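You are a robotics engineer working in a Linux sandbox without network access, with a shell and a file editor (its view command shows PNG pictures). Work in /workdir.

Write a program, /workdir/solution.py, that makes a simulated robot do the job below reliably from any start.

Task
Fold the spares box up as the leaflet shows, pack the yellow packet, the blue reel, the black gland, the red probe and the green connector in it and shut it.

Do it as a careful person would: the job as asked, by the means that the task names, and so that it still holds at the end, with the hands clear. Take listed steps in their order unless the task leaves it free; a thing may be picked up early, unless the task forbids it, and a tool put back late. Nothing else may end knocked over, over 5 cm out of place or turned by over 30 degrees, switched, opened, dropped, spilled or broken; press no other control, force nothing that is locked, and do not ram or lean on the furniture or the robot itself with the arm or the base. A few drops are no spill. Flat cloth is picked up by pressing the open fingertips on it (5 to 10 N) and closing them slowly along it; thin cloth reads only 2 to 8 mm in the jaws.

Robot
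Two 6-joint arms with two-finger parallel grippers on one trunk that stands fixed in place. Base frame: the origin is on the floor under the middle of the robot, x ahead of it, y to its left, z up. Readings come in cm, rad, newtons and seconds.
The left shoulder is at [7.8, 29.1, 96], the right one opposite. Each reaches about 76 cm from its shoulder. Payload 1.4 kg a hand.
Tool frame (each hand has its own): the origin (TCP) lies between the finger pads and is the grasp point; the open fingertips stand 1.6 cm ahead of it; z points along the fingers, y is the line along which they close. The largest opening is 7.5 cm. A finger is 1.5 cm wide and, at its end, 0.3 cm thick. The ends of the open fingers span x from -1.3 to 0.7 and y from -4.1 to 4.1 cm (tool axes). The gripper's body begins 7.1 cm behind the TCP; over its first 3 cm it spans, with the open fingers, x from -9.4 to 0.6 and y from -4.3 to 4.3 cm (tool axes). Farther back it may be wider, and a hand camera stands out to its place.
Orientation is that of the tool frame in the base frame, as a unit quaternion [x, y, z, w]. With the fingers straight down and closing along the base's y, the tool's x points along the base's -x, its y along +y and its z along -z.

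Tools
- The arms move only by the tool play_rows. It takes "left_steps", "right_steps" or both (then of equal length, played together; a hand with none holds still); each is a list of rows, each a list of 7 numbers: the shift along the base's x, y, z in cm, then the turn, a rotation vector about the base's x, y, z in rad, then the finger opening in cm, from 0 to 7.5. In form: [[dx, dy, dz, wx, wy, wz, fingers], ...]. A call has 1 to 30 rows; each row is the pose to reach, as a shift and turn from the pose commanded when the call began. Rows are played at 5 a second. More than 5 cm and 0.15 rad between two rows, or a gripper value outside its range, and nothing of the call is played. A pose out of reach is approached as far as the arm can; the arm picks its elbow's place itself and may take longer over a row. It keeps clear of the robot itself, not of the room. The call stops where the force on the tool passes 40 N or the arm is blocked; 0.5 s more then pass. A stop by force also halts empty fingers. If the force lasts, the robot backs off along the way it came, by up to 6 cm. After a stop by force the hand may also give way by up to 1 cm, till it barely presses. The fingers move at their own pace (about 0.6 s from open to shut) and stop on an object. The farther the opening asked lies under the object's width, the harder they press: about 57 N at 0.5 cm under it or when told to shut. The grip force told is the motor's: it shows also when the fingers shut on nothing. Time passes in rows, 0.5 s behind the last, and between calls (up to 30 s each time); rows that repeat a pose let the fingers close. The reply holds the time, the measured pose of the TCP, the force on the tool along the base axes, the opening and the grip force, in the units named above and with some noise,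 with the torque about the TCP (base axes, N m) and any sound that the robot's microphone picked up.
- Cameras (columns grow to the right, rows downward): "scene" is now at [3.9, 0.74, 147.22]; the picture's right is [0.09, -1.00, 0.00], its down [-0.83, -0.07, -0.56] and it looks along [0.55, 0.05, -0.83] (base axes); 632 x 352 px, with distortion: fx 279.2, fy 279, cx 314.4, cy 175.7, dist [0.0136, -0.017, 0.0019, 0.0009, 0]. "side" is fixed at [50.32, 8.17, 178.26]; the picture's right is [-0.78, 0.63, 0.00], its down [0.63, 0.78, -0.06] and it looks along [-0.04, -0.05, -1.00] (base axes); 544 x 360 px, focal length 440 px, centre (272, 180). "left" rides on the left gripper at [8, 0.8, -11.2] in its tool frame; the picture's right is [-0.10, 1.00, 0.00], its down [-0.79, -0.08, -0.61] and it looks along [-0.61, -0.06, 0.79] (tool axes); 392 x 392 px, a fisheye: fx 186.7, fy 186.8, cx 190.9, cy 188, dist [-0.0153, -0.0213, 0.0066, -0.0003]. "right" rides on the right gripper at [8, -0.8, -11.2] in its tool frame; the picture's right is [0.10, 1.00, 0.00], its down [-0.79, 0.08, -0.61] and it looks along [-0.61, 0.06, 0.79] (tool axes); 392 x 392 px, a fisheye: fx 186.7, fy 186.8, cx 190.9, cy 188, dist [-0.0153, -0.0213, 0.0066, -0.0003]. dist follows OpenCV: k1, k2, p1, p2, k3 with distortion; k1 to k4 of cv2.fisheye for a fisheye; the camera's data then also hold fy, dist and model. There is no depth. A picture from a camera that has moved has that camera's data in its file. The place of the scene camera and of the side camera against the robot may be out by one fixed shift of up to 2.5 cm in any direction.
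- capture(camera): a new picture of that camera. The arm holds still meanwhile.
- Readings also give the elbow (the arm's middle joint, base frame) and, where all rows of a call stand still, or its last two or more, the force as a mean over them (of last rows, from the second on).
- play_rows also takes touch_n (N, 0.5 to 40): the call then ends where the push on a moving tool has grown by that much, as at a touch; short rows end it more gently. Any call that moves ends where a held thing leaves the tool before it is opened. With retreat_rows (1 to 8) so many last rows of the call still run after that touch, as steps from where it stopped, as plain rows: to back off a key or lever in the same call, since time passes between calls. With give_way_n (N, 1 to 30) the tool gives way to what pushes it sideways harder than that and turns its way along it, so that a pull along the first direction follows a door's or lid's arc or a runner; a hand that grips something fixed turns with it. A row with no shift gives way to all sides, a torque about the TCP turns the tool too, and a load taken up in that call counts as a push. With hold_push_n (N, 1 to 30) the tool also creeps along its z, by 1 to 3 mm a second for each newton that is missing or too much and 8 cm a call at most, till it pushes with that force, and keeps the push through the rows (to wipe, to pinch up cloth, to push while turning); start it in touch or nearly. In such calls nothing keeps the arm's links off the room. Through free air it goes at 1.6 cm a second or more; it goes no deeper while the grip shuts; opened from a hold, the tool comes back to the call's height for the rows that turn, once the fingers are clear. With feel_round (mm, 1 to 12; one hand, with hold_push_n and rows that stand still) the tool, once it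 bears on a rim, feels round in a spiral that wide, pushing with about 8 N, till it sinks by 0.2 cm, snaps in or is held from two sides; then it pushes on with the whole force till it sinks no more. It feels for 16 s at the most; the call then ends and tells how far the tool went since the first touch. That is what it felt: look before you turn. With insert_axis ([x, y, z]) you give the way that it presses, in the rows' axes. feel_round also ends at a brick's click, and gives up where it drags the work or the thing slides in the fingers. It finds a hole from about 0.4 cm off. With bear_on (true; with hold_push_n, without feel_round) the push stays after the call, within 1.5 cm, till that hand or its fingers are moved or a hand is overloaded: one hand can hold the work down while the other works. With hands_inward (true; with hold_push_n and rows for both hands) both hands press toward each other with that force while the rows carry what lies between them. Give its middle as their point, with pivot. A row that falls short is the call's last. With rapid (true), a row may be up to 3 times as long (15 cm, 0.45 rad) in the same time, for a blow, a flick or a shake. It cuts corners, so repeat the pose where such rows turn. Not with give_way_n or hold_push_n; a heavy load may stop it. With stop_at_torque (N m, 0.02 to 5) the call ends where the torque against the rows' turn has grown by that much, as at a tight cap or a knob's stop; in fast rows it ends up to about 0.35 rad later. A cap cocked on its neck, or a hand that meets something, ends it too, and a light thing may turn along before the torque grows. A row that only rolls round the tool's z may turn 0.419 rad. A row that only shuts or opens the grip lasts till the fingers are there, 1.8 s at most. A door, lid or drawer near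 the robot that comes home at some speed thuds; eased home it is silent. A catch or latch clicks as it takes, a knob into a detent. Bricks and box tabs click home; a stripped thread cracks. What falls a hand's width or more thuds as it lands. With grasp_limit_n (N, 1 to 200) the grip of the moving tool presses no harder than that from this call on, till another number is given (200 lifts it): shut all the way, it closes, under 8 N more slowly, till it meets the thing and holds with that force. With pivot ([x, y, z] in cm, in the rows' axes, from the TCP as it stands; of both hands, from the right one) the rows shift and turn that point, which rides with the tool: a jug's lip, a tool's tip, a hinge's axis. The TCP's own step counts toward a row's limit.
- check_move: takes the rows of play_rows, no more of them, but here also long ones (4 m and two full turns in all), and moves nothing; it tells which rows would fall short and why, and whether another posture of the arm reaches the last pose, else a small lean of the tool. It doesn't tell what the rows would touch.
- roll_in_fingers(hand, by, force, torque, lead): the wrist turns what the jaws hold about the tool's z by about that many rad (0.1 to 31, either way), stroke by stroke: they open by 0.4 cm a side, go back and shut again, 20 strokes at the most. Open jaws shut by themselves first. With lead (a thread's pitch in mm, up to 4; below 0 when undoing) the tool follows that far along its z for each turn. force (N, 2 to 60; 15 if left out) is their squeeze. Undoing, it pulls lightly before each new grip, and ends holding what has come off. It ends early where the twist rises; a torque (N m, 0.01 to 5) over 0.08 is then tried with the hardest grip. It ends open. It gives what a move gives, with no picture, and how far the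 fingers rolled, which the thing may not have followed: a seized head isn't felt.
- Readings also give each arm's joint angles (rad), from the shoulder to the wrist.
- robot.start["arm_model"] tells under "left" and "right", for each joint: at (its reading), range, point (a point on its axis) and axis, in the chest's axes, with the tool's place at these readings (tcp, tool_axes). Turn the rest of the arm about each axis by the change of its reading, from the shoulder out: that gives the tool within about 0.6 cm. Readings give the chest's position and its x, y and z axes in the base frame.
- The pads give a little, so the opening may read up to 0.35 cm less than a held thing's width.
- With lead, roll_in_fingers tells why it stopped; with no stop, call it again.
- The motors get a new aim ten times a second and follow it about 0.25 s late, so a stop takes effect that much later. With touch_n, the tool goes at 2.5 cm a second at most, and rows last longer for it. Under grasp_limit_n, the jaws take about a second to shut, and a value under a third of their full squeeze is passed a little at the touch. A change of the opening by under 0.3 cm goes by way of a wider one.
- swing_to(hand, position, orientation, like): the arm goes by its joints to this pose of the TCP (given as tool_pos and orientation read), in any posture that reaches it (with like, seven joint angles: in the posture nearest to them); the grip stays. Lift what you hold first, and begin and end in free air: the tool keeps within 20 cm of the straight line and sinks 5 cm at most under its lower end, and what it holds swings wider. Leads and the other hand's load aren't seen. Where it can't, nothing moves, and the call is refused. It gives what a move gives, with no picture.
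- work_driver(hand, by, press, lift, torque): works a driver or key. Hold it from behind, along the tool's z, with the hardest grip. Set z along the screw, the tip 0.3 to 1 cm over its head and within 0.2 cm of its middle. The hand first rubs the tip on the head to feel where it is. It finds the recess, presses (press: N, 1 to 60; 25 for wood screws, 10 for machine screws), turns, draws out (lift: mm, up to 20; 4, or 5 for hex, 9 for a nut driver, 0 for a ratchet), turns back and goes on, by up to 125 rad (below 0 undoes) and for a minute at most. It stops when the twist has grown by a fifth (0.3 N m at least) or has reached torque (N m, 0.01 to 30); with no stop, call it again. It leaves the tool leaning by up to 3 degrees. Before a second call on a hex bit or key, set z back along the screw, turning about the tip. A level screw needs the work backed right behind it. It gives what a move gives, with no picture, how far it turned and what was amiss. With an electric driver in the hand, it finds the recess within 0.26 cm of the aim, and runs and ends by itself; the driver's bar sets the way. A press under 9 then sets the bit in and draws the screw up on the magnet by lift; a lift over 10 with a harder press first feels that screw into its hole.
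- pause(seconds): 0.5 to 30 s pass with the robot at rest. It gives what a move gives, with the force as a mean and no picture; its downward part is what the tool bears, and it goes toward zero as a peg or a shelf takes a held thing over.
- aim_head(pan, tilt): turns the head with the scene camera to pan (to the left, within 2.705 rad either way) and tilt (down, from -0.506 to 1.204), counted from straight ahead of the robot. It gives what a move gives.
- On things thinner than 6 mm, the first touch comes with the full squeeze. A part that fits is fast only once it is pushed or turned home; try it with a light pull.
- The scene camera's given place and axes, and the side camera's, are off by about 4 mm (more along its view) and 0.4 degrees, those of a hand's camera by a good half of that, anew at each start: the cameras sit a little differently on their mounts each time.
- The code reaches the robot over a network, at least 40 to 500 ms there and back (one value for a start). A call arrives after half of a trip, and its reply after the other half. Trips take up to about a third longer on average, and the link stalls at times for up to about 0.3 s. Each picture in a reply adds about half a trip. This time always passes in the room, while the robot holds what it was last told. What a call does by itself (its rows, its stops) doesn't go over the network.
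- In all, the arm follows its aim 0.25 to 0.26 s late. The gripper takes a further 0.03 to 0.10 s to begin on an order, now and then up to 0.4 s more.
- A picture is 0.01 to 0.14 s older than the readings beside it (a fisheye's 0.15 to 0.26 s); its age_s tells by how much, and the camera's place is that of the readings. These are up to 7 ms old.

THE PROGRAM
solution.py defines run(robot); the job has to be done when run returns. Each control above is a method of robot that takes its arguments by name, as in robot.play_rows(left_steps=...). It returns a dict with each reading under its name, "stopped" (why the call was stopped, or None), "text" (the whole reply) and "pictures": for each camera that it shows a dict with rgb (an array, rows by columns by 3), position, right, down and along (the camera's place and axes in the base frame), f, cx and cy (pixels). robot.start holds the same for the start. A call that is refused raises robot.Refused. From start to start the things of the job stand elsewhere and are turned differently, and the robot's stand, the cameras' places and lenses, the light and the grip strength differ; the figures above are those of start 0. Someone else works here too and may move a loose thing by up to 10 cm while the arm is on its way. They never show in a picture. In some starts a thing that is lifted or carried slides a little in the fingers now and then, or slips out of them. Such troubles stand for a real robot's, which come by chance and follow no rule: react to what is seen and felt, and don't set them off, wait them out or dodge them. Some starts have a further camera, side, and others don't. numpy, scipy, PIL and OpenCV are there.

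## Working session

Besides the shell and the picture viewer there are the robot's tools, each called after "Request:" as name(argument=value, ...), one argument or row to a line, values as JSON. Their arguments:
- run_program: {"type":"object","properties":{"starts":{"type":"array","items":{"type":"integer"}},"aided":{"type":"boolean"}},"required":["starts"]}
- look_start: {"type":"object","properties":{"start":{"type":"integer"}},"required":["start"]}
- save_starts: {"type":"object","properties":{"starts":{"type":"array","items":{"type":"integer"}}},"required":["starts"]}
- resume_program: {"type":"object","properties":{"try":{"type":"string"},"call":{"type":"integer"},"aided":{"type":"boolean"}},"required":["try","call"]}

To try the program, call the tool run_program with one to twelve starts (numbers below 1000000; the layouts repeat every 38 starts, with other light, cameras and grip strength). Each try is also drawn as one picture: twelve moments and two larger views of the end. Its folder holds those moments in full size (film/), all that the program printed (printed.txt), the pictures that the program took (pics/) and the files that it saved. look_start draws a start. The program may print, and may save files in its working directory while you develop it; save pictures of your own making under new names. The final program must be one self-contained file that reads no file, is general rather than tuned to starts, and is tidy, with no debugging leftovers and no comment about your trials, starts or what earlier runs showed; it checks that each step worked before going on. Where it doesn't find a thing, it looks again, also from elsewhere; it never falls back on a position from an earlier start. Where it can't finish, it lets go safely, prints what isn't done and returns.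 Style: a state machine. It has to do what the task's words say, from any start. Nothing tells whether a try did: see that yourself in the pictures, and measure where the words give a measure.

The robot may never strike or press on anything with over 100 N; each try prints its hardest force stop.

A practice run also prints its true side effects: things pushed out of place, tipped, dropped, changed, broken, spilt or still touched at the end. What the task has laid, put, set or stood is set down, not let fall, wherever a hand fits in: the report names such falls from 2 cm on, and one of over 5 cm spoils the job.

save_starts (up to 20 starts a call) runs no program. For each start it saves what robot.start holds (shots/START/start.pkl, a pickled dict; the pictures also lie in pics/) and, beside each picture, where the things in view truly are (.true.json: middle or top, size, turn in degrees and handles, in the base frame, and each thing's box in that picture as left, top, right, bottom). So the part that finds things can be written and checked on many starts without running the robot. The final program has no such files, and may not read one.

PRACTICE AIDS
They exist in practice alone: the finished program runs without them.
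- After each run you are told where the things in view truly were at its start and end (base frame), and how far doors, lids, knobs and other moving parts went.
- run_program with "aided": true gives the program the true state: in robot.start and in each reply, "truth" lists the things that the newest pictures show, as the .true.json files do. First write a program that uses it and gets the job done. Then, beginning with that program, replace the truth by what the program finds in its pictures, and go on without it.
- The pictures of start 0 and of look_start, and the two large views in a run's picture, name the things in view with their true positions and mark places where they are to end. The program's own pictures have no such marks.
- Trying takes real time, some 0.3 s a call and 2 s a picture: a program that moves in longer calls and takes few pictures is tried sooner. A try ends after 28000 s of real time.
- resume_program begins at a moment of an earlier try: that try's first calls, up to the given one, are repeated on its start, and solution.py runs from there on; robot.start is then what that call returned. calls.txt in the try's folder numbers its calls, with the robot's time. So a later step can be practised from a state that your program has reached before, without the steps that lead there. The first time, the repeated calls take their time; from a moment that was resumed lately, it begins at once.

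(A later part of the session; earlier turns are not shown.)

```bash
cd /workdir && cat p/7_hands.py
```

```text
# ------------------------------------------------------------------ handling

def on_lid(wall, lid, along, outside=0.0):
    """A point that far along the lid and outside it, with the back wall and the lid folded by these angles."""
    slope = wall + lid
    return vec(0, 7.15 + 5.12 * cosd(wall) + along * cosd(slope) + outside * sind(slope),
               CARD / 2 + 5.12 * sind(wall) + along * sind(slope) - outside * cosd(slope))


class Hands:
    """What the hands do to the box and the parts. Points and directions are in the box frame."""

    def __init__(self, bench):
        self.bench, self.rig = bench, bench.rig
        self.sense = bench.sense
        self.front_arm, self.lid_arm = self.rig.arms[::int(self.sense)]

    @property
    def box(self):
        return self.bench.box

    def own_end(self, arm):
        return -Y if arm is self.front_arm else Y

    def inward(self, arm, tilt):
        """Fingers closing across the box and the hand leaning toward its own end, away from the other hand."""
        return facing(-bearing(self.own_end(arm)), tilt)

    def hold_down(self, arm, y, tilt=30):
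        arm.press(self.box.way((0, y, CARD), self.inward(arm, tilt), 0, -20 * Z, vec(0.6, 0, TIP[2])))

    def drag(self, goal):
        """Slides the box to the goal under the fingertips of both hands."""
        boxes = [self.box.changed(blend(self.box.pose, goal, share)) for share in np.linspace(0, 1, 5)]
        flat, paths = self.box.angles['wall top'] < 5 and self.box.angles['front wall'] < 5, {}
        for arm, spots in ((self.front_arm, (-15, -10, -4) if flat else (-10, -4) if self.box.angles['front wall'] < 5 and
                            max(self.box.angles.values()) < 60 else (-3,)), (self.lid_arm, (22, 17))):
            def plan(y, tilt):
                points = [apply(box.pose, (0, y, CARD)) for box in boxes]
                R = facing(bearing(points[2] - arm.chain.shoulder), tilt)
                push = 8 * (0.55 * unit(points[-1] - points[0]) - Z)
                return [Way.to(points[0], R, 0, -8 * Z), *(Way.to(point, R, 0, push) for point in points[1:])]

            paths[arm] = arm.plan(plan, [(y, tilt) for tilt in (10, 20, 30, 40) for y in spots], 2)
            arm.travel(paths[arm][0].moved(6 * Z))
        self.rig.move({arm: [path[0].moved(Z)] for arm, path in paths.items()})
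        self.rig.move({arm: [path[0].moved(-0.5 * Z), path[0]] for arm, path in paths.items()}, 0.5, grasp_limit_n=200)
        self.rig.move(paths, 1.2, hold=1)
        ends = {arm: path[-1] for arm, path in paths.items()}
        for _ in range(3):
            lags = {arm: (path[-1].point - apply(arm.pose(path[-1].push), TIP)) * (1, 1, 0) for arm, path in paths.items()}
            if max(map(norm, lags.values())) < 0.3:
                break
            ends = {arm: replace(end, pose=pose(None, np.clip(lags[arm], -1, 1)) @ end.pose) for arm, end in ends.items()}
            self.rig.move({arm: [end] for arm, end in ends.items()}, 0.6, hold=1)
        self.rig.move({arm: [Way(arm.pose()).moved(Z * z) for z in (0, 0.6, 1.5, 6)] for arm in paths})
        self.bench.box = boxes[-1]

    def pinch_up(self, arm, name, start):
        """Starts a crease: one fingertip holds the card down inside it while the other lifts the panel by its edge."""
        panel, flat, top = PANELS[name], start < 8, 48
        out, length = vec(*panel.out), panel.length
        edge = length * cosd(max(0, start - 6))
        inside = min(1.0 if name == 'wall top' else 0.8 if flat else 1.5, 6.7 - edge)
        wide, level, force = inside + edge + 0.75, -3.3 if flat else -1.5, 21 if flat else 19

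        def poser(sign, lean, along):
            def way(tilt, gap, force=0, x=0, z=0, order=None):
                R = tool_axes(out * sind(tilt) - Z * cosd(tilt), sign * out) @ turn(Y, lean * max(tilt, 0) / top)
                point = panel.hinge + out * (x - inside) + np.cross(Z, out) * along + Z * (z + CARD / 2)
                inner_tip = vec(TIP[0] - 0.55 * np.sign(lean), -sign * (gap / 2 + 0.15), TIP[2])
                return self.box.way(point, R, gap if order is None else order, -force * Z, inner_tip)
            return way

        def plan(*option):
            way = poser(*option)
            return [way(0, 7, z=6), way(level, 7, force), way(25, 5, 16), way(top, 4, 12), way(top, 4, z=2)]

        shifts = (0, -1.5, 1.5) if 'wing' in name else (0, -2, 2, -4, 4)
        options = sorted(product((1, -1), (0, -10, 10, -20, 20), shifts), key=lambda o: abs(o[1]) + 1.7 * abs(o[2]))
        way = poser(*arm.choose(plan, options, 2)[0])
        arm.travel(way(level, wide, z=6))
        arm.go(way(level, wide, z=3.2))
        arm.settle(way(level, wide, z=0.9))
        landing = way(level, wide, z=-0.6)
        arm.go(landing, step=0.5, hold=1)
        error = (apply(arm.pose(-3 * Z), landing.at) - way(level, wide).point) @ self.box.pose[:3, :3]
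        way = partial(way, x=error @ out, z=error[2] - 0.12 * flat)
        arm.go(way(level, wide, force), step=0.6)

        def span(tilt, fold, inside=inside):
            if fold > 90 + tilt:
                return inside * sind(fold) / sind(fold - tilt)
            return inside * cosd(tilt) + length * cosd(fold - tilt) - 0.15

        shut = inside + length - 1.2 if flat else 0
        arm.go(way(level, span(level, start), force, order=shut), hold=3, grasp_limit_n=7)
        if flat:
            tilts = (-3, -2.7, -2.4, -2.1, -1.8, -1.5, -1.2, -0.8, -0.4, 0, 1, 2, 3.5)
            arm.go(*(way(tilt, span(0, 0) - 0.15, force, order=shut) for tilt in tilts))
        gap = arm.gap
        arm.go(way(3.5 * flat, gap, force, order=shut), grasp_limit_n=11)
        inside_now = max(0, gap + 0.15 - length * cosd(start))
        ahead = bearing((inside_now + length * cosd(start), length * sind(start))) - level
        ways = []
        for tilt in np.linspace(3.5, top, 9)[1:]:
            fold = tilt + ahead + np.degrees(np.arcsin(min(1, inside_now * sind(tilt + ahead) / length)))
            ways.append(way(tilt, span(tilt, fold, inside_now), np.interp(tilt, (10, 50), (force, 11.5)), order=0.8 * shut))
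        arm.go(*ways, step=4, hold=1)
        gap, arm.trim = arm.gap, np.zeros(6)
        tip = apply(arm.pose(), way(top, gap).at) - way(top, gap, x=0).point
        way, wide = partial(way, x=tip @ self.box.pose[:3, :3] @ out), min(WIDE, max(gap + 1, 3 + inside))
        arm.go(way(top, gap, 3, order=gap + 0.5), way(top, wide, z=0.5), way(top / 2, wide, z=2.7), way(top / 2, wide, z=7))

    def bear_on(self, panel, hinge, fold, R, moment):
        """The waypoint at which the shut fingers bear on a panel's outside, folded that far, with that moment in N cm."""
        out = vec(*panel.out)
        radial, normal = out * cosd(fold) + Z * sind(fold), Z * cosd(fold) - out * sind(fold)
        corners = FINGERS @ R.T
        along, off = corners @ radial, corners @ normal
        for bite in np.arange(1.4, along.min(), -0.1):
            first = np.argmax(np.where(along <= bite, off, -np.inf))
            point = hinge + radial * (panel.length - bite) - normal * (off[first] + CARD / 2)
            if (first < 4 or norm(corners[first]) < 1.7) and point[2] >= 0.4:
                break
        push = normal * moment / (panel.length - bite + along[first])
        if first >= 4:
            slope = bearing((max(bite, 0.01), off[first] + CARD / 2))
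            push = push - radial * norm(push) * np.tan(np.radians(np.clip(slope - 30, 0, 40)))
        return self.box.way(point, R, 0, push)

    def push_over(self, arm, name, top, moment, force, seconds):
        """Folds a started panel far beyond upright, so that it springs back to about upright."""
        panel, start = PANELS[name], self.box.angles[name]
        out = vec(*panel.out)
        away = self.own_end(arm) * abs(out[0])
        hinge = panel.hinge + away * (3 if 'side' in name else 0.5)
        outward = self.box.pose[:3, :3] @ out

        def plan(tilt, lean, roll):
            R = tool_axes(-Z - out * np.tan(np.radians(tilt)) - away * np.tan(np.radians(lean)), np.cross(out, Z))
            at = partial(self.bear_on, panel, hinge, R=R @ turn(Z, roll))
            ways = [at(fold, moment=moment * min(1, (fold - start + 5) / 40) * (0.5 + fold / 260))
                    for fold in np.linspace(start, 135, 10)]
            down = force * unit(-Z - outward * np.tan(np.radians(90 - top / 2)))
            ways += [replace(at(135 + (top - 135) * share, moment=0), push=ways[9].push * (1 - share) + down * share)
                     for share in (0.5, 1)]
            back = [at(135, moment=0.6 * moment)] + [at(fold, moment=0).moved(0.3 * Z) for fold in (120, 100, 85)]
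            return [ways[0].moved(1.5 * outward + Z * z) for z in (8, 0.7, 0)] + ways + back + [back[-1].moved(5 * Z + outward)]

        rolls = (0, 180, 30, -30, 150, -150, 60, -60, 120, -120, 90, -90)
        ways = arm.plan(plan, product((10, 0, -10, -20), (18, 8), rolls) if out[0] else product((25,), (0,), (90, -90)))
        arm.travel(ways[0])
        arm.settle(ways[1])
        arm.go(*ways[2:15], step=1, hold=1)
        self.rig.pause(seconds)
        arm.trim = np.zeros(6)
        arm.go(*ways[15:], step=1.5)

    def fold_ear(self, arm, name):
        """Swings an ear in with the fingertips and then squeezes it against its side."""
        sx, sy = np.sign(PANELS[name].hinge[:2])
        out, start = sx * X, min(self.box.angles[name], 60)
        outer = -np.sign(self.inward(arm, 0)[:, 1] @ out)

        def turned(lean, tilt, roll):
            R = turn(np.cross(out, Z), -tilt) @ self.inward(arm, lean)
            return R @ turn(Z, roll * np.sign(-R[:, 1] @ out))

        def overhang(option):
            return (FINGERS[:72] @ turned(*option[:3]).T @ -out).max()

        def plan(lean, tilt, roll, last_tilt):
            def swing(fold, radius, off, gap=0, push=1.5, up=0):
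                share = np.clip((fold - 35) / 55, 0, 1)
                radial, normal = vec(-sx * sind(fold), sy * cosd(fold), 0), vec(sx * cosd(fold), sy * sind(fold), 0)
                return self.box.way(vec(9.15 * sx, 6.83 * sy, 1.2 + share + up) + radial * radius + normal * off,
                                    turned(lean, tilt + (last_tilt - tilt) * share, roll * (1 - share)), gap,
                                    -normal * push, TIP + Y * outer * gap / 2)

            def astride(gap, y, x=0, up=0):
                return self.box.way((sx * (9.45 - gap / 2 - x), sy * y, 2.2 + up), turned(lean, last_tilt, 0), gap)

            return [swing(start, 4.7, 2.4, 0, 0, 5.5), swing(start, 4.7, 2.4, 0, 0),
                    *(swing(fold, np.interp(fold, (0, 50), (4.8, 4.4)), 0.7) for fold in np.linspace(start, max(start, 50), 5)),
                    swing(70, 4.2, 0.8, 3), swing(90, 4.1, 1, 5.7), swing(110, 4.1, 0.8, 5.3), swing(130, 4, 0.6, 3.9),
                    astride(2.6, 3.8), astride(0.9, 3.5),
                    astride(0.9, 3.5, 0.6), astride(2.2, 3.8, 0.7), astride(3.3, 4.8, 0.7), astride(3.8, 6.2, 0.7),
                    astride(3.8, 7.5, 0.6), astride(3.8, 8.8, 0.3), astride(3.8, 9, 0, 4.5)]

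        options = [option for option in product((30, 22), (20, 12, 5, -3), (0, 30, 60, 90), (0, -8, 8))
                   if overhang(option) < 0.8]
        options.sort(key=lambda option: max(overhang(option), 0.62) + option[2] / 3000 + abs(option[3]) / 100)
        ways = arm.plan(plan, options, 1.2)
        arm.travel(ways[0])
        arm.settle(ways[1])
        arm.go(*ways[2:13], step=1.3, hold=6, ramp=True, grasp_limit_n=25)
        arm.go(*ways[13:], step=1.5, ramp=True)

    def astride_front(self, y, z, tilt=0, gap=0, push=(0, 0, 0), finger=1):
        """A waypoint of the inner (1) or outer (-1) fingertip at the front wall, the hand leaning toward the robot."""
        R = tool_axes(Y * sind(tilt) - Z * cosd(tilt), -self.sense * Y) @ turn(Y, -25)
        return self.box.way((4 * self.sense, y, z), R, gap, push, TIP - Y * self.sense * finger * (gap / 2 + 0.15))

    def roll_front(self):
        """Raises the front wall and rolls the inner wall over the ears, ending with both between the pads."""
        arm, way = self.front_arm, self.astride_front
        arm.travel(way(-20, 6, 35))
        arm.go(way(-19.5, 0.7, 35), step=1.5, hold=1)
        ways = [way(-16.5, 0.7, 35)]
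        ways += [way(-7.15 - reach * cosd(fold), 0.14 + reach * sind(fold), 35, gap, vec(0, sind(fold), cosd(fold)) * 1.5)
                 for fold, reach, gap in ((15, 8.8, 0), (30, 8.5, 0), (45, 8.2, 0), (60, 8, 1.5), (75, 8, 2.5), (90, 8, 3.5))]
        ways += [way(-5.5, 7.8, 35, 4.6, (0, 2, -0.5)), way(-4.6, 7.2, 35, 5.4, (0, 1.3, -2.5))]
        for fold, radius, slack, push, tilt in ((75, 3.2, 0.5, 4.5, 35), (90, 3.2, 0.4, 6, 33), (105, 3.4, 0.2, 7, 26),
                                                (120, 3.7, 0, 7, 17), (135, 4, 0, 5.5, 7), (150, 4.3, 0, 3.5, -2)):
            y = -7.3 + 0.65 * sind(min(fold, 90)) + radius * sind(fold) + 0.25 * cosd(fold)
            z = 5.27 + 0.65 * cosd(min(fold, 90)) + radius * cosd(fold) + 0.15 * sind(fold)
            ways.append(way(y, z, tilt, (y + 7.45) / cosd(tilt) - 0.15 + slack, -push * Z))
        while ways:
            reached = arm.go(*ways, step=1.2, ramp=True, grasp_limit_n=200)
            ways = [] if reached is None else ways[reached + 1:]

    def squeeze_front(self, tilt, force):
        """Squeezes the inner wall's foot toward the front wall."""
        way = replace(self.astride_front(-6.05, 1.15, tilt, 1.1 + 4.2 * max(0, -sind(tilt))), gap=0)
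        for _ in range(3):
            if self.front_arm.go(way, step=0.4, hold=5, grasp_limit_n=force) is None:
                break

    def leave_front(self):
        for z in (2, 2, 2.5, 9):
            self.front_arm.go(self.astride_front(-3.5, z, 0, 6.5), step=2)

    def press_wall_top(self, force):
        self.lid_arm.press(self.box.way((-6 * self.sense, -6.65, 5.5), self.inward(self.lid_arm, 25), 0, -force * Z,
                                        vec(0.6, 0, TIP[2])))

    def lift_lid(self):
        """Lifts the lid by a wing until its crease leaves room for a finger under it."""
        arm = self.lid_arm

        def plan(name, tilt):
            sx, lean = np.sign(PANELS[name].hinge[0]), self.box.angles[name] - 90

            def way(wall, lid, gap, up=0):
                slope = turn(X, wall + lid) @ turn(Y, -sx * lean)
                point = on_lid(wall, lid, 8.7) + X * sx * 8.68 + slope @ Z * (1.8 + up)
                return self.box.way(point, slope @ self.inward(arm, tilt + 0.3 * (wall + lid)), gap)

            wall, lid = self.box.angles['back wall'], self.box.angles['lid']
            return [way(wall, lid, 3.5, 6), way(wall, lid, 3.5), way(wall, lid, 0), way(22, 8, 0), way(34, 15, 0),
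                    way(48, 22, 0), way(34, 12, 0), way(21, 6, 0), way(21, 6, 3.5), way(21, 6, 3.5, 5)]

        wings = ('right wing', 'left wing')[::int(self.sense)]
        ways = arm.plan(plan, product(wings, (30, 20)))
        arm.travel(ways[0])
        arm.settle(ways[1])
        arm.go(ways[2], hold=4, grasp_limit_n=14)
        arm.go(*ways[3:8], step=2)
        arm.go(ways[8], hold=2)
        arm.go(ways[9])

    def behind_lid(self, wall, lid, force=0.0, off=0.0):
        """The waypoint at which the shut fingers bear on the lid's outside."""
        slope = wall + lid
        tilt = np.interp(slope, (30, 90, 180), (48, 40, 25))
        point = on_lid(wall, lid, np.interp(slope, (10, 60, 140, 180), (12, 11.3, 11, 9.5)),
                       np.interp(slope, (10, 60), (1.2, 0.3)) + off)
        return self.box.way(point, tool_axes(-Y * sind(tilt) - Z * cosd(tilt), -self.sense * Y), 0,
                            force * (Z * cosd(slope) - Y * sind(slope)))

    def push_lid(self, *folds):
        """Gets a finger behind the lid and pushes it through these angles of the back wall and the lid."""
        arm, wall, lid = self.lid_arm, self.box.angles['back wall'], self.box.angles['lid']
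        start, back = self.behind_lid(wall, lid), self.box.pose[:3, 1]
        arm.travel(start.moved(5 * back + 6 * Z))
        arm.go(start.moved(4 * back - 0.5 * Z), start, step=2)
        arm.go(*(self.behind_lid(*fold) for fold in folds if fold[0] + fold[1] > wall + lid), step=2)

    def raise_lid(self):
        self.push_lid((40, 14, 1), (55, 20, 1.5), (70, 26, 2))
        last = self.behind_lid(30, 8, off=0.5)
        self.lid_arm.go(self.behind_lid(52, 16), last, last.moved(4 * self.box.pose[:3, 1]), step=2)
        self.lid_arm.rise()

    def shut_lid(self):
        """Pushes the lid home; the other hand holds the front wall and then backs it."""
        holder, pusher, wall = self.front_arm, self.lid_arm, partial(self.astride_front, finger=-1)
        holder.travel(wall(-8.2, 9, 0, 2.8))
        holder.settle(wall(-8.2, 6.5, 0, 2.8))
        holder.go(wall(-8.2, 2.6, 0, 2.8), step=1.5)
        holder.go(replace(wall(-7.45, 2.6, 0, 0.9), gap=0), hold=3, grasp_limit_n=40)
        self.push_lid((45, 18, 1), (60, 32, 1.5), (73, 45, 2))
        holder.go(wall(-7.5, 2.8, 0, 2), wall(-7.5, 4.6, 8, 2.2), wall(-7.5, 4.6, 40, 2.2), wall(-7.55, 3.6, 45, 0),
                  step=1.5, ramp=True)
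        pusher.go(*(self.behind_lid(*fold) for fold in ((78, 58, 2), (81, 70, 2.5), (84, 82, 3), (88, 90, 4), (91, 91, 8))),
                  step=1, hold=2)
        self.rig.pause(10)
        pusher.rise()
        holder.go(wall(-10, 4, 45), wall(-12, 9, 45))

    @staticmethod
    def grasp(part, place, heading, tilt):
        """The waypoint at which the open fingers stand round a part; the heading is counted from its length."""
        width = part.size[0] if part.round else abs(cosd(heading)) * part.size[1] + abs(sind(heading)) * part.size[0]
        R = place[:3, :3] @ facing(heading, tilt)
        return Way.to(apply(place, Z * (0.4 + 0.6 * sind(tilt))) + R[:, 2] * 0.6 * sind(tilt), R, min(WIDE, width + 2.4))

    def pick(self, arm, part, heading, tilt):
        """Looks at a part from close by and takes it up. Tells whether it is in the fingers."""
        expected = self.bench.places[part]
        way = self.grasp(part, expected, heading, tilt)
        arm.travel(way.moved(2 * Z - 9 * way.pose[:3, 2], WIDE))
        if not self.bench.locate(part, arm):
            return False
        change = difference(expected, self.bench.places[part])
        way = self.grasp(part, self.bench.places[part], heading, tilt)
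        if norm(change[:3]) > 3 or arm.margin([way]) < 0.2:
            return False
        arm.settle(way.moved(3 * Z))
        arm.go(way, step=1.2)
        arm.grip(0, hold=4, grasp_limit_n=30)
        arm.go(way.moved(3 * Z, 0), step=1.5)
        return arm.gap > 0.5

    def put(self, arm, way, height):
        """Carries the part at that height and sets it down. Tells whether it stayed in the fingers till then."""
        gap = arm.gap
        arm.travel(way.moved(Z * (height - way.point[2]), 0), height)
        if arm.gap > 0.5:
            arm.settle(way.moved(2.6 * Z, 0))
            arm.go(way.moved(-0.1 * Z, 0), step=0.8, hold=1)
        if arm.gap < 0.5:
            return False
        arm.grip(gap + 1, hold=2)
        arm.go(way.moved(Z * 8, gap + 1), step=2)
        return True
```

```bash
cd /workdir && cat p/8_job.py src/devjob.py solution.py; cat tr.py pr.sh sub.py
```

```text
# ------------------------------------------------------------------ the job

class State(Enum):
    SURVEY = 'finding the box and the parts'
    CLEAR = 'making room for the box'
    SIDES = 'folding up the sides'
    EARS = 'folding in the ears'
    FRONT = 'rolling over the front wall'
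    WINGS = 'folding in the wings and the flap'
    LID = 'raising the lid'
    PACK = 'packing the parts'
    SHUT = 'shutting the box'
    DONE = 'done'


class Job:
    """A state machine. Each state's handler does one thing, looks at the result and names the next state."""

    def __init__(self, robot):
        self.rig = Rig(robot)
        self.bench = Bench(self.rig)
        self.hands = None
        self.tries = Counter()
        self.packed = set()

    def run(self):
        state = State.SURVEY
        while state is not State.DONE:
            try:
                state = getattr(self, state.name.lower())()
            except Stopped:
                self.recover()

    def may(self, what, limit):
        """Counts a try and tells whether it is within the limit."""
        self.tries[what] += 1
        return self.tries[what] <= limit

    def must(self, what, limit):
        if not self.may(what, limit):
            raise Stuck(f'{what} failed')

    @property
    def angles(self):
        return self.bench.box.angles

    def recover(self):
        self.must('backing off', 12)
        for arm in self.rig.arms:
            arm.rise(min(WIDE, arm.gap + 1.5))
        if self.hands:
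            self.bench.look(*HINGES)

    def survey(self):
        self.must('the calibration', 3)
        if not self.bench.calibrate(self.bench.find_blank()):
            return State.SURVEY
        self.hands = Hands(self.bench)
        self.bench.find_parts(PARTS)
        return State.CLEAR

    def work_pose(self, sides, overhang):
        """Where the box is best worked on, with its middle at least that far from the table's edge."""
        bench, sense = self.bench, self.hands.sense
        x, y, yaw = (38.5, 5, 8) if sides else (40, 0, 0)
        return table_pose(max(min(x, bench.leaflet - (20 if sides else 17.5)), bench.front_edge + overhang),
                          min(y * sense, bench.left_edge - 26 + 6 * sense), 90 + (90 + yaw) * sense)

    def bring(self, sides=False, near=False):
        """Has the box at its work pose; near is for work that needs table under its near side."""
        goal = self.work_pose(sides, 10 if near else 6)
        for _ in range(3):
            change = difference(self.bench.box.pose, goal)
            if abs(change[0]) < 1.6 and abs(change[1]) < 2.5 and abs(change[5]) < 0.07:
                return
            self.hands.drag(goal)
            self.bench.look()

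    def elbow_room(self, points):
        """How far these points are from where the box and the fingers will yet go."""
        blank = np.vstack([EDGES.point, lattice((-3, 3), (-2, 2, 17, 21), (0,))])
        goals = [self.work_pose(sides, overhang) for sides in (True, False) for overhang in (6, 10)]
        path = [blend(self.bench.box.pose, goal, share) for goal in goals[:2] for share in np.linspace(0, 1, 6)]
        return np.minimum(*(cKDTree(np.vstack([apply(T, blank) for T in poses])).query(points)[0] - border
                            for poses, border in ((goals, 4), (path, 0.7))))

    def arms_for(self, part):
        return sorted(self.rig.arms, key=lambda arm: norm(self.bench.places[part][:3, 3] - arm.chain.shoulder))

    def set_aside(self, part):
        """Moves a part to a free spot within easy reach."""
        bench, hands, place = self.bench, self.hands, self.bench.places[part]
        headings = [heading for heading in range(0, 360, 15) if hands.grasp(part, place, heading, 0).gap < WIDE or
                    abs(sind(heading)) < 0.3 or abs(cosd(heading)) < 0.3 and part.size[0] < 6]
        options = sorted(product(headings, (10, 25, 40, 50, 60)),
                         key=lambda o: o[1] + (not part.round) * (45 * abs(sind(2 * o[0])) + 20 * abs(sind(o[0]))))
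        spots, room = PLAN[::3, ::3][bench.room[::3, ::3] > 3.5], bench.room[::3, ::3][bench.room[::3, ::3] > 3.5]
        cost = (3 * np.maximum(0, part.size[0] / 2 + 1.5 - self.elbow_room(spots)) + 2 * np.maximum(0, 5.5 - room) +
                0.04 * norm(spots - place[:3, 3]) + 0.5 * np.maximum(0, np.abs(spots[:, 1]) - 42))
        for arm in self.arms_for(part):
            (heading, tilt), margin = arm.choose(lambda *grip: [hands.grasp(part, place, *grip)], options, 1)
            if margin < 0.2:
                continue
            outward = (spots - arm.chain.shoulder)[:, :2]
            for number in np.argsort(cost + 0.3 * np.maximum(0, np.abs(norm(outward) - 38) - 12) + 0.4 * np.maximum(0, -arm.side * spots[:, 1]))[:500]:
                goal = table_pose(*spots[number, :2], bearing(outward[number]) - heading)
                way = hands.grasp(part, goal, heading, tilt)
                if arm.margin([way]) > 1.5:
                    if hands.pick(arm, part, heading, tilt) and hands.put(arm, way, TABLE + 4.5):
                        bench.places[part] = goal
                    bench.find_parts([part for part in PARTS if part not in self.packed])
                    return
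        raise Stuck(f'the {part.name} is out of reach')

    def clear(self):
        for part in PARTS:
            if self.elbow_room(self.bench.places[part][:3, 3]) < part.size[0] / 2 and self.may(('clear', part), 3):
                self.set_aside(part)
                return State.CLEAR
        return State.SIDES

    def is_near(self, name):
        return PANELS[name].hinge[0] * self.hands.sense > 0

    def start_crease(self, arm, name, sides):
        """Gives a panel that lies too flat for a finger one more stroke. Tells whether it needed one."""
        hinges = ('wall top', 'inner wall') if name == 'wall top' else (name,)
        angle = sum(self.angles[hinge] for hinge in hinges)
        if angle > (15 if name == 'wall top' or self.tries[f'creasing the {name}'] >= 4 else 20):
            return False
        self.must(f'creasing the {name}', 10)
        self.bring(sides, self.is_near(name))
        self.hands.pinch_up(arm, name, max(0, angle))
        self.bench.look(*hinges)
        return True

    def sides(self):
        hands, names = self.hands, ('left side', 'right side')[::int(self.hands.sense)]
        if any(self.start_crease(hands.front_arm, name, True) for name in ('wall top', *names)):
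            return State.SIDES
        for name, arm in zip(names, (hands.front_arm, hands.lid_arm)):
            if self.angles[name] < 78 and self.may(name, 3):
                self.bring(sides=True)
                hands.hold_down(arm.other, 9.5 * hands.own_end(arm.other)[1])
                hands.push_over(arm, name, 153, 18, 16, 8)
                arm.other.rise()
                self.bench.look(*(hinge for hinge in HINGES if hinge.startswith(name.split()[0]) and 'wing' not in hinge))
                return State.SIDES
            if self.angles[name] < 70:
                raise Stuck(f'the {name} does not stay up')
        return State.EARS

    def ears(self):
        hands = self.hands
        for end, arm, y in (('back', hands.lid_arm, -10.5), ('front', hands.front_arm, 4.5)):
            names = [name for name in (f'left {end} ear', f'right {end} ear') if self.angles[name] < 80]
            if names:
                self.must(f'folding in the {end} ears', 4)
                self.bring()
                hands.hold_down(arm.other, y)
                for name in names:
                    hands.fold_ear(arm, name)
                arm.other.rise()
                self.bench.look(*names)
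                return State.EARS
        return State.FRONT

    def front(self):
        hands = self.hands
        if self.angles['front wall'] > 80 and self.angles['wall top'] + self.angles['inner wall'] > 165:
            return State.WINGS
        self.must('locking the front wall', 4)
        self.bring()
        hands.hold_down(hands.lid_arm, 4.5)
        hands.roll_front()
        self.latch()
        self.bench.look('front wall', 'wall top', 'inner wall')
        return State.FRONT

    def wings(self):
        hands, names = self.hands, ('left wing', 'right wing', 'flap')
        if any(self.start_crease(hands.lid_arm, name, False) for name in names):
            return State.WINGS
        for name in names:
            if self.angles[name] < self.GOAL[name] and self.may(name, 3):
                self.bring()
                hands.hold_down(hands.front_arm, *((14.5, 30) if name == 'flap' else (10.5, 22)))
                hands.push_over(hands.lid_arm, name, self.TOP[name], 20 if name == 'flap' else 16, 9.5, 4)
                hands.front_arm.rise()
                self.bench.look(name)
                return State.WINGS
        return State.LID

    def lid(self):
        hands, slope = self.hands, self.angles['back wall'] + self.angles['lid']
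        if slope > 30:
            return State.PACK
        self.must('raising the lid', 5)
        if slope < 5:
            self.bring(near=True)
        self.rig.headroom = TABLE + 20
        hands.hold_down(hands.front_arm, -1, 25)
        if slope < 14:
            hands.lift_lid()
        else:
            hands.raise_lid()
        hands.front_arm.rise()
        self.bench.look('back wall', 'lid')
        return State.LID

    def pack(self):
        part = next((part for part in PARTS if part not in self.packed), None)
        if part is None:
            return State.SHUT
        self.must(f'packing the {part.name}', 6)
        bench, hands = self.bench, self.hands
        slot = apply(bench.box.pose, (part.slot[0] * hands.sense, part.slot[1], CARD))
        for arm in self.arms_for(part):
            def plan(heading, tilt):
                azimuth = bearing(-hands.own_end(arm) if part.round else -hands.sense * X)
                goal = pose(bench.box.pose[:3, :3] @ turn(Z, azimuth - heading), slot)
                return [hands.grasp(part, place, heading, tilt) for place in (bench.places[part], goal)]

            headings = range(0, 360, 30) if part.round else (0, 180)
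            grip, margin = arm.choose(plan, [(heading, tilt) for tilt in (18, 28, 36) for heading in headings], 1.5)
            if margin > 0.8:
                height = bench.box.place(EDGES).point[:, 2].max() + 2.5 if arm is hands.lid_arm else TABLE + 7.5
                if hands.pick(arm, part, *grip) and hands.put(arm, plan(*grip)[1], height):
                    self.packed.add(part)
                    bench.look()
                else:
                    bench.find_parts([part for part in PARTS if part not in self.packed])
                return State.PACK
        self.set_aside(part)
        return State.PACK

    def shut(self):
        if self.angles['back wall'] + self.angles['lid'] > 172:
            return State.DONE
        self.must('shutting the lid', 3)
        self.rig.headroom = TABLE + 22
        self.hands.shut_lid()
        self.bench.look('back wall', 'lid')
        return State.SHUT


def run(robot):
    Job(robot).run()
"dev harness: truth overrides + logging"
import sys,os,time,pickle,traceback,zlib; sys.path.insert(0,'/workdir/src')
import final
from final import *
np.set_printoptions(precision=1,suppress=True,linewidth=200)
TN={h:'spares box '+h.replace('wing','lid wing').replace('flap','lid flap') for h in HINGES}
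AB={h:''.join(w[0] for w in h.split()).upper() for h in HINGES}; AB['flap']='FL'; AB['lid']='LID'
KNOWN=set(pickle.load(open('/workdir/shots/0/start.pkl','rb')))|{'truth'}
START=int(os.getcwd().split('start')[-1].split('_')[0]) if 'start' in os.getcwd() else 33
class D: T={}; fresh=set(); G=np.eye(4); log=[]; job=None; usetruth=True; n=0
def P(*a,**k): print(*a,**k,flush=True)
_take=Rig.take
def take(s,r):
    D.n+=1
    for t in r.get('truth',[]): D.T[t['name']]=t; D.fresh.add(t['name'])
    odd=[k+': '+str(v)[:150] for k,v in r.items() if k not in KNOWN and 'mean' not in k and 'allow a turn' not in k and 'stop' not in k and k!='taken']
    if odd: P('   !',D.n,str(odd).split('can: ')[-1].replace('the arm would meet','meets').replace('(1 is at the shoulder)','')[:110])
    if r['stopped']: P('   STOP',D.n,r['stopped'][11:80],r['left_force'],r['right_force'])
    return _take(s,r)
Rig.take=take
_move=Rig.move
def move(s,paths,*a,**k):
    err=None; D.moving=True
    try: return _move(s,paths,*a,**k)
    finally:
        fr=sys._getframe(1); names=[]
        while fr and len(names)<5: names.append(fr.f_code.co_name); fr=fr.f_back
        R=s.readings
        with open('trace.pkl','ab') as f: pickle.dump(dict(n=D.n,t=R['clock'],who=names,box=D.job.bench.box and D.job.bench.box.pose,k=k,text=R['text'][:0],stop=R['stopped'],
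          arms={x.name:dict(goal=(paths[x][-1].pose,paths[x][-1].gap,paths[x][-1].push,paths[x][-1].at) if x in paths else None,pose=x.pose(paths[x][-1].push if x in paths else np.zeros(3)),cmd=x.command,read=x.reading(),gap=x.gap,ff=x.read('finger_force'),force=x.read('force'),q=x.read('joint angles')) for x in s.arms}),f)
Rig.move=move
def truebox():
    b=D.T['spares box']; yaw=b['yaw']; c=vec(*b['centre']); e=[]
    for n,y in (('lid flap',25.57),('lid',12.27),('inner wall',-12.93)):
        t=D.T.get('spares box '+n)
        if t and t['name'] in D.fresh:
            d=turn(Z,-yaw)@(vec(*t['pivot'])-c)
            if abs(d[1]-y)<.3: e.append((-d[0]/y,y*y))
    if e: yaw+=np.clip(np.degrees(sum(a*w for a,w in e)/(60+sum(w for a,w in e))),-.5,.5)
    return D.G@table_pose(c[0],c[1],yaw)
def trueangles(): return {h:D.T[TN[h]]['now'] for h in HINGES if TN[h] in D.T}
def angstr(names=HINGES):
    A=trueangles(); b=D.T.get('spares box')
    return ' '.join('%s=%.0f%s'%(AB[h],A[h],'' if TN[h] in D.fresh else '?') for h in names if h in A and abs(A[h])>1.5)+(' @%.1f,%.1f,%.0f t%s'%(*b['centre'][:2],b['yaw']%360,b['tilt']) if b else '')
def trueplace(part):
    t=D.T[part.name]; return D.G@table_pose(*t['centre'][:2],t['yaw']+90*(t['size'][0]<t['size'][1]))
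_init=View.__init__
def init(s,p,arm): _init(s,p,arm); s.raw=p
View.__init__=init
def packv(v): return dict(pic={k:x for k,x in v.raw.items() if k!='rgb'},png=cv2.imencode('.png',v.raw['rgb'])[1],pose=v.pose,arm=v.arm and v.arm.name,tools=[a.pose() for a in D.job.rig.arms])
def log(kind,views,**k):
    with open('log.pkl','ab') as f: pickle.dump(dict(kind=kind,n=D.n,views=[packv(v) for v in views],T=dict(D.T),fresh=set(D.fresh),G=D.G,**k),f)
def snap(tag,names=HINGES,cams=(None,)):
    D.fresh=set(); rig=D.job.rig
    for c in cams: rig.view(c)
    P('    ',tag,angstr(names),'gap %.2f f%.0f'%(D.job.hands.front_arm.gap,D.job.hands.front_arm.read('finger_force')),rig.left.read('force'),rig.right.read('force'))
_cal=Bench.calibrate
def calibrate(s,ov):
    f='/workdir/cal/new_%d.pkl'%START
    if os.path.exists(f) and D.usetruth:
        c=Calibration(s.rig,s.box); c.first_guess,e=pickle.load(open(f,'rb')); c.first_guess=Box(c.first_guess); c.misfits(e); s.box=c.box; ov.pose=s.rig.camera_pose(ov); s.map_table(ov); ok=True
    else:
        ok=_cal(s,ov); c=D.cal
        P('cal',ok,Counter(o.view.arm and o.view.arm.name for o in c.outlines),'rms %.2f'%np.mean([np.sqrt(np.mean(m**2)) for m in c.misfits(c.errors)[:-2]]),[m.round(1) for m in c.misfits(c.errors)[-2:]])
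        if ok: pickle.dump((c.first_guess.pose,c.errors),open(f,'wb'))
    if 'spares box' in D.T:
        D.G=np.eye(4); D.G=s.box.pose@inverse(D.B0)
    P('table front %.1f left %.1f leaflet %.1f G'%(s.front_edge,s.left_edge,s.leaflet),(s.box.pose[:2,3]-D.B0[:2,3]) if 'spares box' in D.T else '','t=%.0f'%s.rig.readings['clock']); return ok
Bench.calibrate=calibrate
_ci=Calibration.__init__
def ci(s,*a): _ci(s,*a); D.cal=s
Calibration.__init__=ci
_fb=Bench.find_blank
def fb(s):
    v=_fb(s)
    if 'spares box' in D.T: D.G=np.eye(4); D.B0=truebox()
    return v
Bench.find_blank=fb
def look(s,*hinges):
    D.fresh=set(); views=s.watch(); before=s.box; A=trueangles(); T=truebox()
    log('look',views,before=(before.pose,before.angles),hinges=hinges,true=(T,A))
    box,n,share=fit_box(views,before.changed(None,A)); e=difference(T,box.pose)
    bad=norm(e[:3])>.45 or abs(e[5])>.025
    if D.T['spares box']['tilt']>8: raise Stuck('box tipped '+angstr())
    s.box=box.changed(T) if bad else box
    P('  look %.0fs'%s.rig.readings['clock'],angstr(),'| fit %.2f %.2f %.1f n%d %.2f'%(e[0],e[1],np.degrees(e[5]),n,share),'BAD'*int(bad))
def find_parts(s,parts):
    D.fresh=set(); v=s.overview(); s.map_table(v) if max(s.box.angles.values())<5 else None; log('parts',[v],box=(s.box.pose,s.box.angles))
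    for p in parts: s.places[p]=trueplace(p)
def locate(s,part,arm):
    D.fresh=set(); v=s.rig.view(arm); log('locate',[v],part=part.name,expected=s.places[part]); old=s.places[part]; new=trueplace(part)
    if part.round: new[:3,:3]=old[:3,:3]
    if new[:3,0]@old[:3,0]<0: new=new@pose(turn(Z,180))
    s.places[part]=new; return True
def aid(): Bench.look,Bench.find_parts,Bench.locate=look,find_parts,locate
def traced(cls,name):
    f=getattr(cls,name)
    def g(s,*a,**k):
        P(name,*[x.name if hasattr(x,'name') else np.round(x,1) if isinstance(x,(float,np.floating)) else '' if isinstance(x,(Way,np.ndarray)) else x for x in a]); r=f(s,*a,**k)
        if r is not None: P('   ->',r)
        return r
    setattr(cls,name,g)
for n in 'drag pinch_up push_over fold_ear roll_front lift_lid raise_lid shut_lid pick put'.split(): traced(Hands,n)
traced(Job,'recover'); traced(Job,'set_aside')
_choose=Arm.choose
def choose(s,plan,options,enough=1.5):
    o,m=_choose(s,plan,options,enough)
    if m<1 or len(o)>2: P('   <%s %s %.1f>'%(s.name,tuple(np.round(x,1).item() if not isinstance(x,str) else x for x in o),m))
    return o,m
Arm.choose=choose
def main(robot,cls=Job):
    t=time.time()
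    for x in robot.start.get('truth',[]): D.T[x['name']]=x
    try: D.job=cls(robot); D.job.run()
    except Stuck as e: P('STUCK',e)
    except Exception: P(traceback.format_exc())
    P('END sim %.0f real %.0f cpu %.0f'%(D.job.rig.readings['clock'],time.time()-t,time.process_time()),'\n'*3000)
import sys; sys.path.insert(0,'/workdir/src')
from devjob import *
aid()
class J(Job):
    GOAL={'left wing':78,'right wing':78,'flap':78}
    TOP={'left wing':172,'right wing':172,'flap':174} if START%2 else {'left wing':155,'right wing':155,'flap':156}
    latched=False
    def front(s):
        if s.tries['locking the front wall']: return State.WINGS
        return Job.front(s)
    def latch(s):
        h=s.hands; a=h.front_arm; N=('front wall','wall top','inner wall','left front ear','right front ear'); way=h.astride_front
        def ok(tag):
            snap(tag,N); A=trueangles(); return A['wall top']>80 and A['wall top']+A['inner wall']>174
        def tilted():
            h.squeeze_front(-8,45)
            if ok('tilt-8'): return True
            h.squeeze_front(0,45); return ok('tilt0')
        def straight():
            h.squeeze_front(0,200); return ok('full')
        def rock():
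            for t in (-10,6,-10,0):
                h.squeeze_front(t,40)
            return ok('rock')
        def light():
            h.squeeze_front(0,13); return ok('light')
        def slide():
            a.go(replace(way(-6.25,.9,0,.9,(0,0,-20)),gap=0),step=.5,hold=3); r=ok('slide')
            a.go(replace(way(-6.25,1.1,0,.9,(0,0,-3)),gap=0),step=.8); return r
        def press():
            h.lid_arm.rise(); h.press_wall_top(14); done=ok('press14'); s.rig.view(a)
            if not done: h.lid_arm.go(h.box.way((-6*h.sense,-6.65,5.4),h.inward(h.lid_arm,25),0,-26*Z,vec(.6,0,1.58)),step=.4,hold=2); done=ok('press26')
            if not done: h.squeeze_front(0,50); done=ok('press+sq')
            if not done: h.squeeze_front(0,7); done=ok('press+7')
            h.lid_arm.rise(); h.hold_down(h.lid_arm,4.5); return done
        ok('rolled')
        for f in ((tilted,straight) if START%2 else (straight,tilted))+(rock,light,slide,press):
            if f(): s.latched=True; break
        s.rig.view(a)
        if h.lid_arm.adrift: h.lid_arm.rise(); h.hold_down(h.lid_arm,4.5)
        h.leave_front(); ok('left'); h.lid_arm.rise()
    def shut(s):
        if s.angles['front wall']<80: return State.DONE
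        s.tries['shutting the lid']+=s.tries['shutting the lid']>0; return Job.shut(s)
_pause=Rig.pause
def pause(s,t):
    if t==10: snap('shut',cams=(None,s.left,s.right))
    _pause(s,t)
    if t==4: snap('peak',('left wing','right wing','flap'))
Rig.pause=pause
def run(robot): main(robot,J)
import sys,pickle; sys.path.insert(0,'/workdir/src')
from final import *
np.set_printoptions(precision=2,suppress=True,linewidth=220)
def load(run,start,name='trace'):
    out=[]
    with open(f'/workdir/runs/{run}_start{start}/{name}.pkl','rb') as f:
        while True:
            try: out.append(pickle.load(f))
            except EOFError: return out
def show(run,start,lo,hi):
    for r in load(run,start):
        if lo<=r['n']<=hi:
            B=inverse(r['box'])
            for n,a in r['arms'].items():
                if a['goal'] is None or a['goal'][0] is None: continue
                G,gap,push,at=a['goal']; d=difference(a['read'],a['cmd'])
                print(r['n'],n[0],[w for w in r['who'] if w not in('go','g','move')][0][:9],'goal',apply(B@G,at),'is',apply(B@a['pose'],at),'rot',np.degrees(B[:3,:3]@difference(G,a['pose'])[3:]).round(0),'cmd %.1f/%.0f'%(norm(d[:3]),np.degrees(norm(d[3:]))),'gap',gap if gap is None else round(gap,1),a['gap'],a['ff'],'F',(B[:3,:3]@a['force']).round(0),(r['stop'] or '')[25:60])
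if __name__=='__main__': show(sys.argv[1],*map(int,sys.argv[2:]))
#!/bin/bash
# pr.sh RUN START [from-pattern]
grep -h . /workdir/runs/$1_start$2/printed.txt | grep -v "'taken: '\]" | sed -n "/${3:-.}/,\$p" | sed 's/ | fit.* 0\.[0-9][0-9] *$//' | cut -c1-${W:-170}
def sub(f,a,b):
    s=open(f).read(); assert s.count(a)==1,(f,a,s.count(a)); open(f,'w').write(s.replace(a,b))
def cut(f,a,b,new):
    s=open(f).read(); i=s.index(a); j=s.index(b,i) if b else len(s); open(f,'w').write(s[:i]+new+s[j:])
```

```bash
cd /workdir && ls runs | tail -14 && ls runs/057_start33 && for s in 33 14; do W=150 ./pr.sh 057 $s 'roll_front' | tail -42; echo ======; done; ls v | tail -30
```

```text
055_start33
055_start7
056_start1
056_start14
056_start15
056_start20
056_start33
056_start8
057_start1
057_start14
057_start15
057_start20
057_start33
057_start8
calls.txt
film
film.png
log.pkl
pics
printed.txt
solution.py
trace.pkl
  File "/workdir/src/devjob.py", line 99, in g
    P(name,*[x.name if hasattr(x,'name') else np.round(x,1) if isinstance(x,(float,np.floating)) else '' if isinstance(x,(Way,np.ndarray)) else x for 
                                                                                                                                                      
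  File "/workdir/src/final.py", line 1191, in lift_lid
    arm.go(ways[9])
    ~~~~~~^^^^^^^^^
  File "/workdir/src/final.py", line 315, in go
    return self.rig.move({self: ways}, **options)
           ~~~~~~~~~~~~~^^^^^^^^^^^^^^^^^^^^^^^^^
  File "/workdir/src/devjob.py", line 24, in move
    try: return _move(s,paths,*a,**k)
                ~~~~~^^^^^^^^^^^^^^^^
  File "/workdir/src/final.py", line 462, in move
    raise Stopped(reply['stopped'])
final.Stopped: stopped in row 1 (left hand): the arm was blocked (forearm on the other arm); the commanded pose is now the measured one
During handling of the above exception, another exception occurred:
Traceback (most recent call last):
  File "/workdir/src/devjob.py", line 114, in main
    try: D.job=cls(robot); D.job.run()
                           ~~~~~~~~~^^
  File "/workdir/src/final.py", line 1301, in run
    self.recover()
    ~~~~~~~~~~~~^^
  File "/workdir/src/devjob.py", line 99, in g
    P(name,*[x.name if hasattr(x,'name') else np.round(x,1) if isinstance(x,(float,np.floating)) else '' if isinstance(x,(Way,np.ndarray)) else x for 
                                                                                                                                                      
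  File "/workdir/src/final.py", line 1319, in recover
    arm.rise(min(WIDE, arm.gap + 1.5))
    ~~~~~~~~^^^^^^^^^^^^^^^^^^^^^^^^^^
  File "/workdir/src/final.py", line 340, in rise
    self.go(way.moved(0.8 * Z, gap), way.moved(4 * Z - 4 * way.pose[:3, 2]))
    ~~~~~~~^^^^^^^^^^^^^^^^^^^^^^^^^^^^^^^^^^^^^^^^^^^^^^^^^^^^^^^^^^^^^^^^^
  File "/workdir/src/final.py", line 315, in go
    return self.rig.move({self: ways}, **options)
           ~~~~~~~~~~~~~^^^^^^^^^^^^^^^^^^^^^^^^^
  File "/workdir/src/devjob.py", line 24, in move
    try: return _move(s,paths,*a,**k)
                ~~~~~^^^^^^^^^^^^^^^^
  File "/workdir/src/final.py", line 462, in move
    raise Stopped(reply['stopped'])
final.Stopped: stopped in row 1 (left hand): the arm was blocked (hand on something outside); the commanded pose is now the measured one
END sim 924 real 674 cpu 34 
======
   <right (-10, 18, -150) 1.6>
     peak LW=172 RW=36 FL=33 @41.0,1.1,183 t0 gap 0.00 f35 [0.2, -1.4, 19.2] [2.8, 0.1, 6.1]
  look 859s FW=50 WT=42 IW=65 FL=33 LS=86? LFE=88 LBE=94? LW=102 RS=89? RFE=90 RBE=94? RW=36 @41.0,1.1,183 t0
push_over right right wing 155 16 9.5 4
   <right (10, 18, 90) 2.8>
     peak LW=102 RW=166 FL=33 @41.0,1.1,183 t0 gap 0.00 f35 [-0.4, -0.5, 20.4] [0.6, 0.9, 2.9]
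  look 911s FW=50 WT=42 IW=65 FL=33 LS=86? LFE=88 LBE=94? LW=102 RS=89? RFE=90 RBE=94? RW=97 @41.0,1.1,183 t0
push_over right flap 156 20 9.5 4
   <right (25, 0, 90) 4.0>
     peak LW=102 RW=97 FL=172 @41.0,1.2,183 t0 gap 0.00 f34 [0.4, -0.3, 19.5] [0.0, -1.5, 8.1]
  look 959s FW=50 WT=42 IW=65 FL=102 LS=86? LFE=88 LBE=94? LW=102 RS=89? RFE=90 RBE=94? RW=97 @41.0,1.2,183 t0
lift_lid
   <right ('left wing', 30) 1.0>
   ! 463 ['the left forearm leant on something, up to 11 N: ']
  look 997s FW=50 WT=42 IW=65 FL=102 LS=86? LFE=88 LBE=94? LW=101 RS=89? RFE=90 RBE=94? RW=97 @41.0,1.2,183 t0
lift_lid
   <right ('left wing', 30) 0.9>
   ! 481 row 10 (row 10: meets the other arm; short by 0.4 cm and 0.017 rad)', 'the left forearm leant on something, up
   ! 482 ['the left forearm leant on something, up to 11 N: ']
   ! 483 row 1 (row 1: meets the other arm; short by 2.2 cm and 0.0 rad)', 'the left forearm leant on something, up to 
   ! 484 row 1 (row 1: meets the other arm; short by 2.2 cm and 0.07 rad)', 'the left forearm leant on something, up to
   ! 485 row 1 (row 1: meets the other arm; short by 2.5 cm and 0.0 rad)', 'the left forearm leant on something, up to 
   ! 486 row 1 (row 1: meets the other arm; short by 2.1 cm and 0.14 rad)', 'the left forearm leant on something, up to
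   ! 487 ['the left forearm leant on something, up to 7 N: ']
   ! 488 ['the left forearm leant on something, up to 4 N: ']
  look 1036s FW=48 WT=41 IW=64 LID=-2 FL=98 LS=86 LFE=88 LBE=94 LW=97 RS=89 RFE=90 RBE=94 RW=97 @39.0,2.7,187 t0
drag 
  look 1067s FW=48 WT=41 IW=64 FL=98 LS=86? LFE=88 LBE=94? LW=97 RS=89? RFE=90 RBE=94? RW=97 @40.2,0.1,180 t0
lift_lid
   <right ('left wing', 30) 1.0>
   ! 515 ['the left forearm leant on something, up to 12 N: ']
  look 1102s FW=48 WT=41 IW=64 FL=98 LS=86? LFE=88 LBE=94? LW=97 RS=89? RFE=90 RBE=94? RW=97 @40.2,0.1,180 t0
lift_lid
   <right ('left wing', 30) 1.0>
   ! 531 ['the left forearm leant on something, up to 10 N: ']
  look 1137s FW=48 WT=41 IW=64 FL=98 LS=86? LFE=88 LBE=94? LW=97 RS=89? RFE=90 RBE=94? RW=97 @40.3,0.1,180 t0
lift_lid
   <right ('left wing', 30) 0.8>
   ! 548 ['the left forearm leant on something, up to 12 N: ']
  look 1173s FW=48 WT=41 IW=64 FL=98 LS=86? LFE=88 LBE=94? LW=97 RS=89? RFE=90 RBE=94? RW=97 @40.3,0.2,180 t0
STUCK raising the lid failed
END sim 1173 real 827 cpu 36 
======
a.png
g0.png
g12.png
g24.png
g36.png
s0.png
s0leaf.png
s0side.png
```

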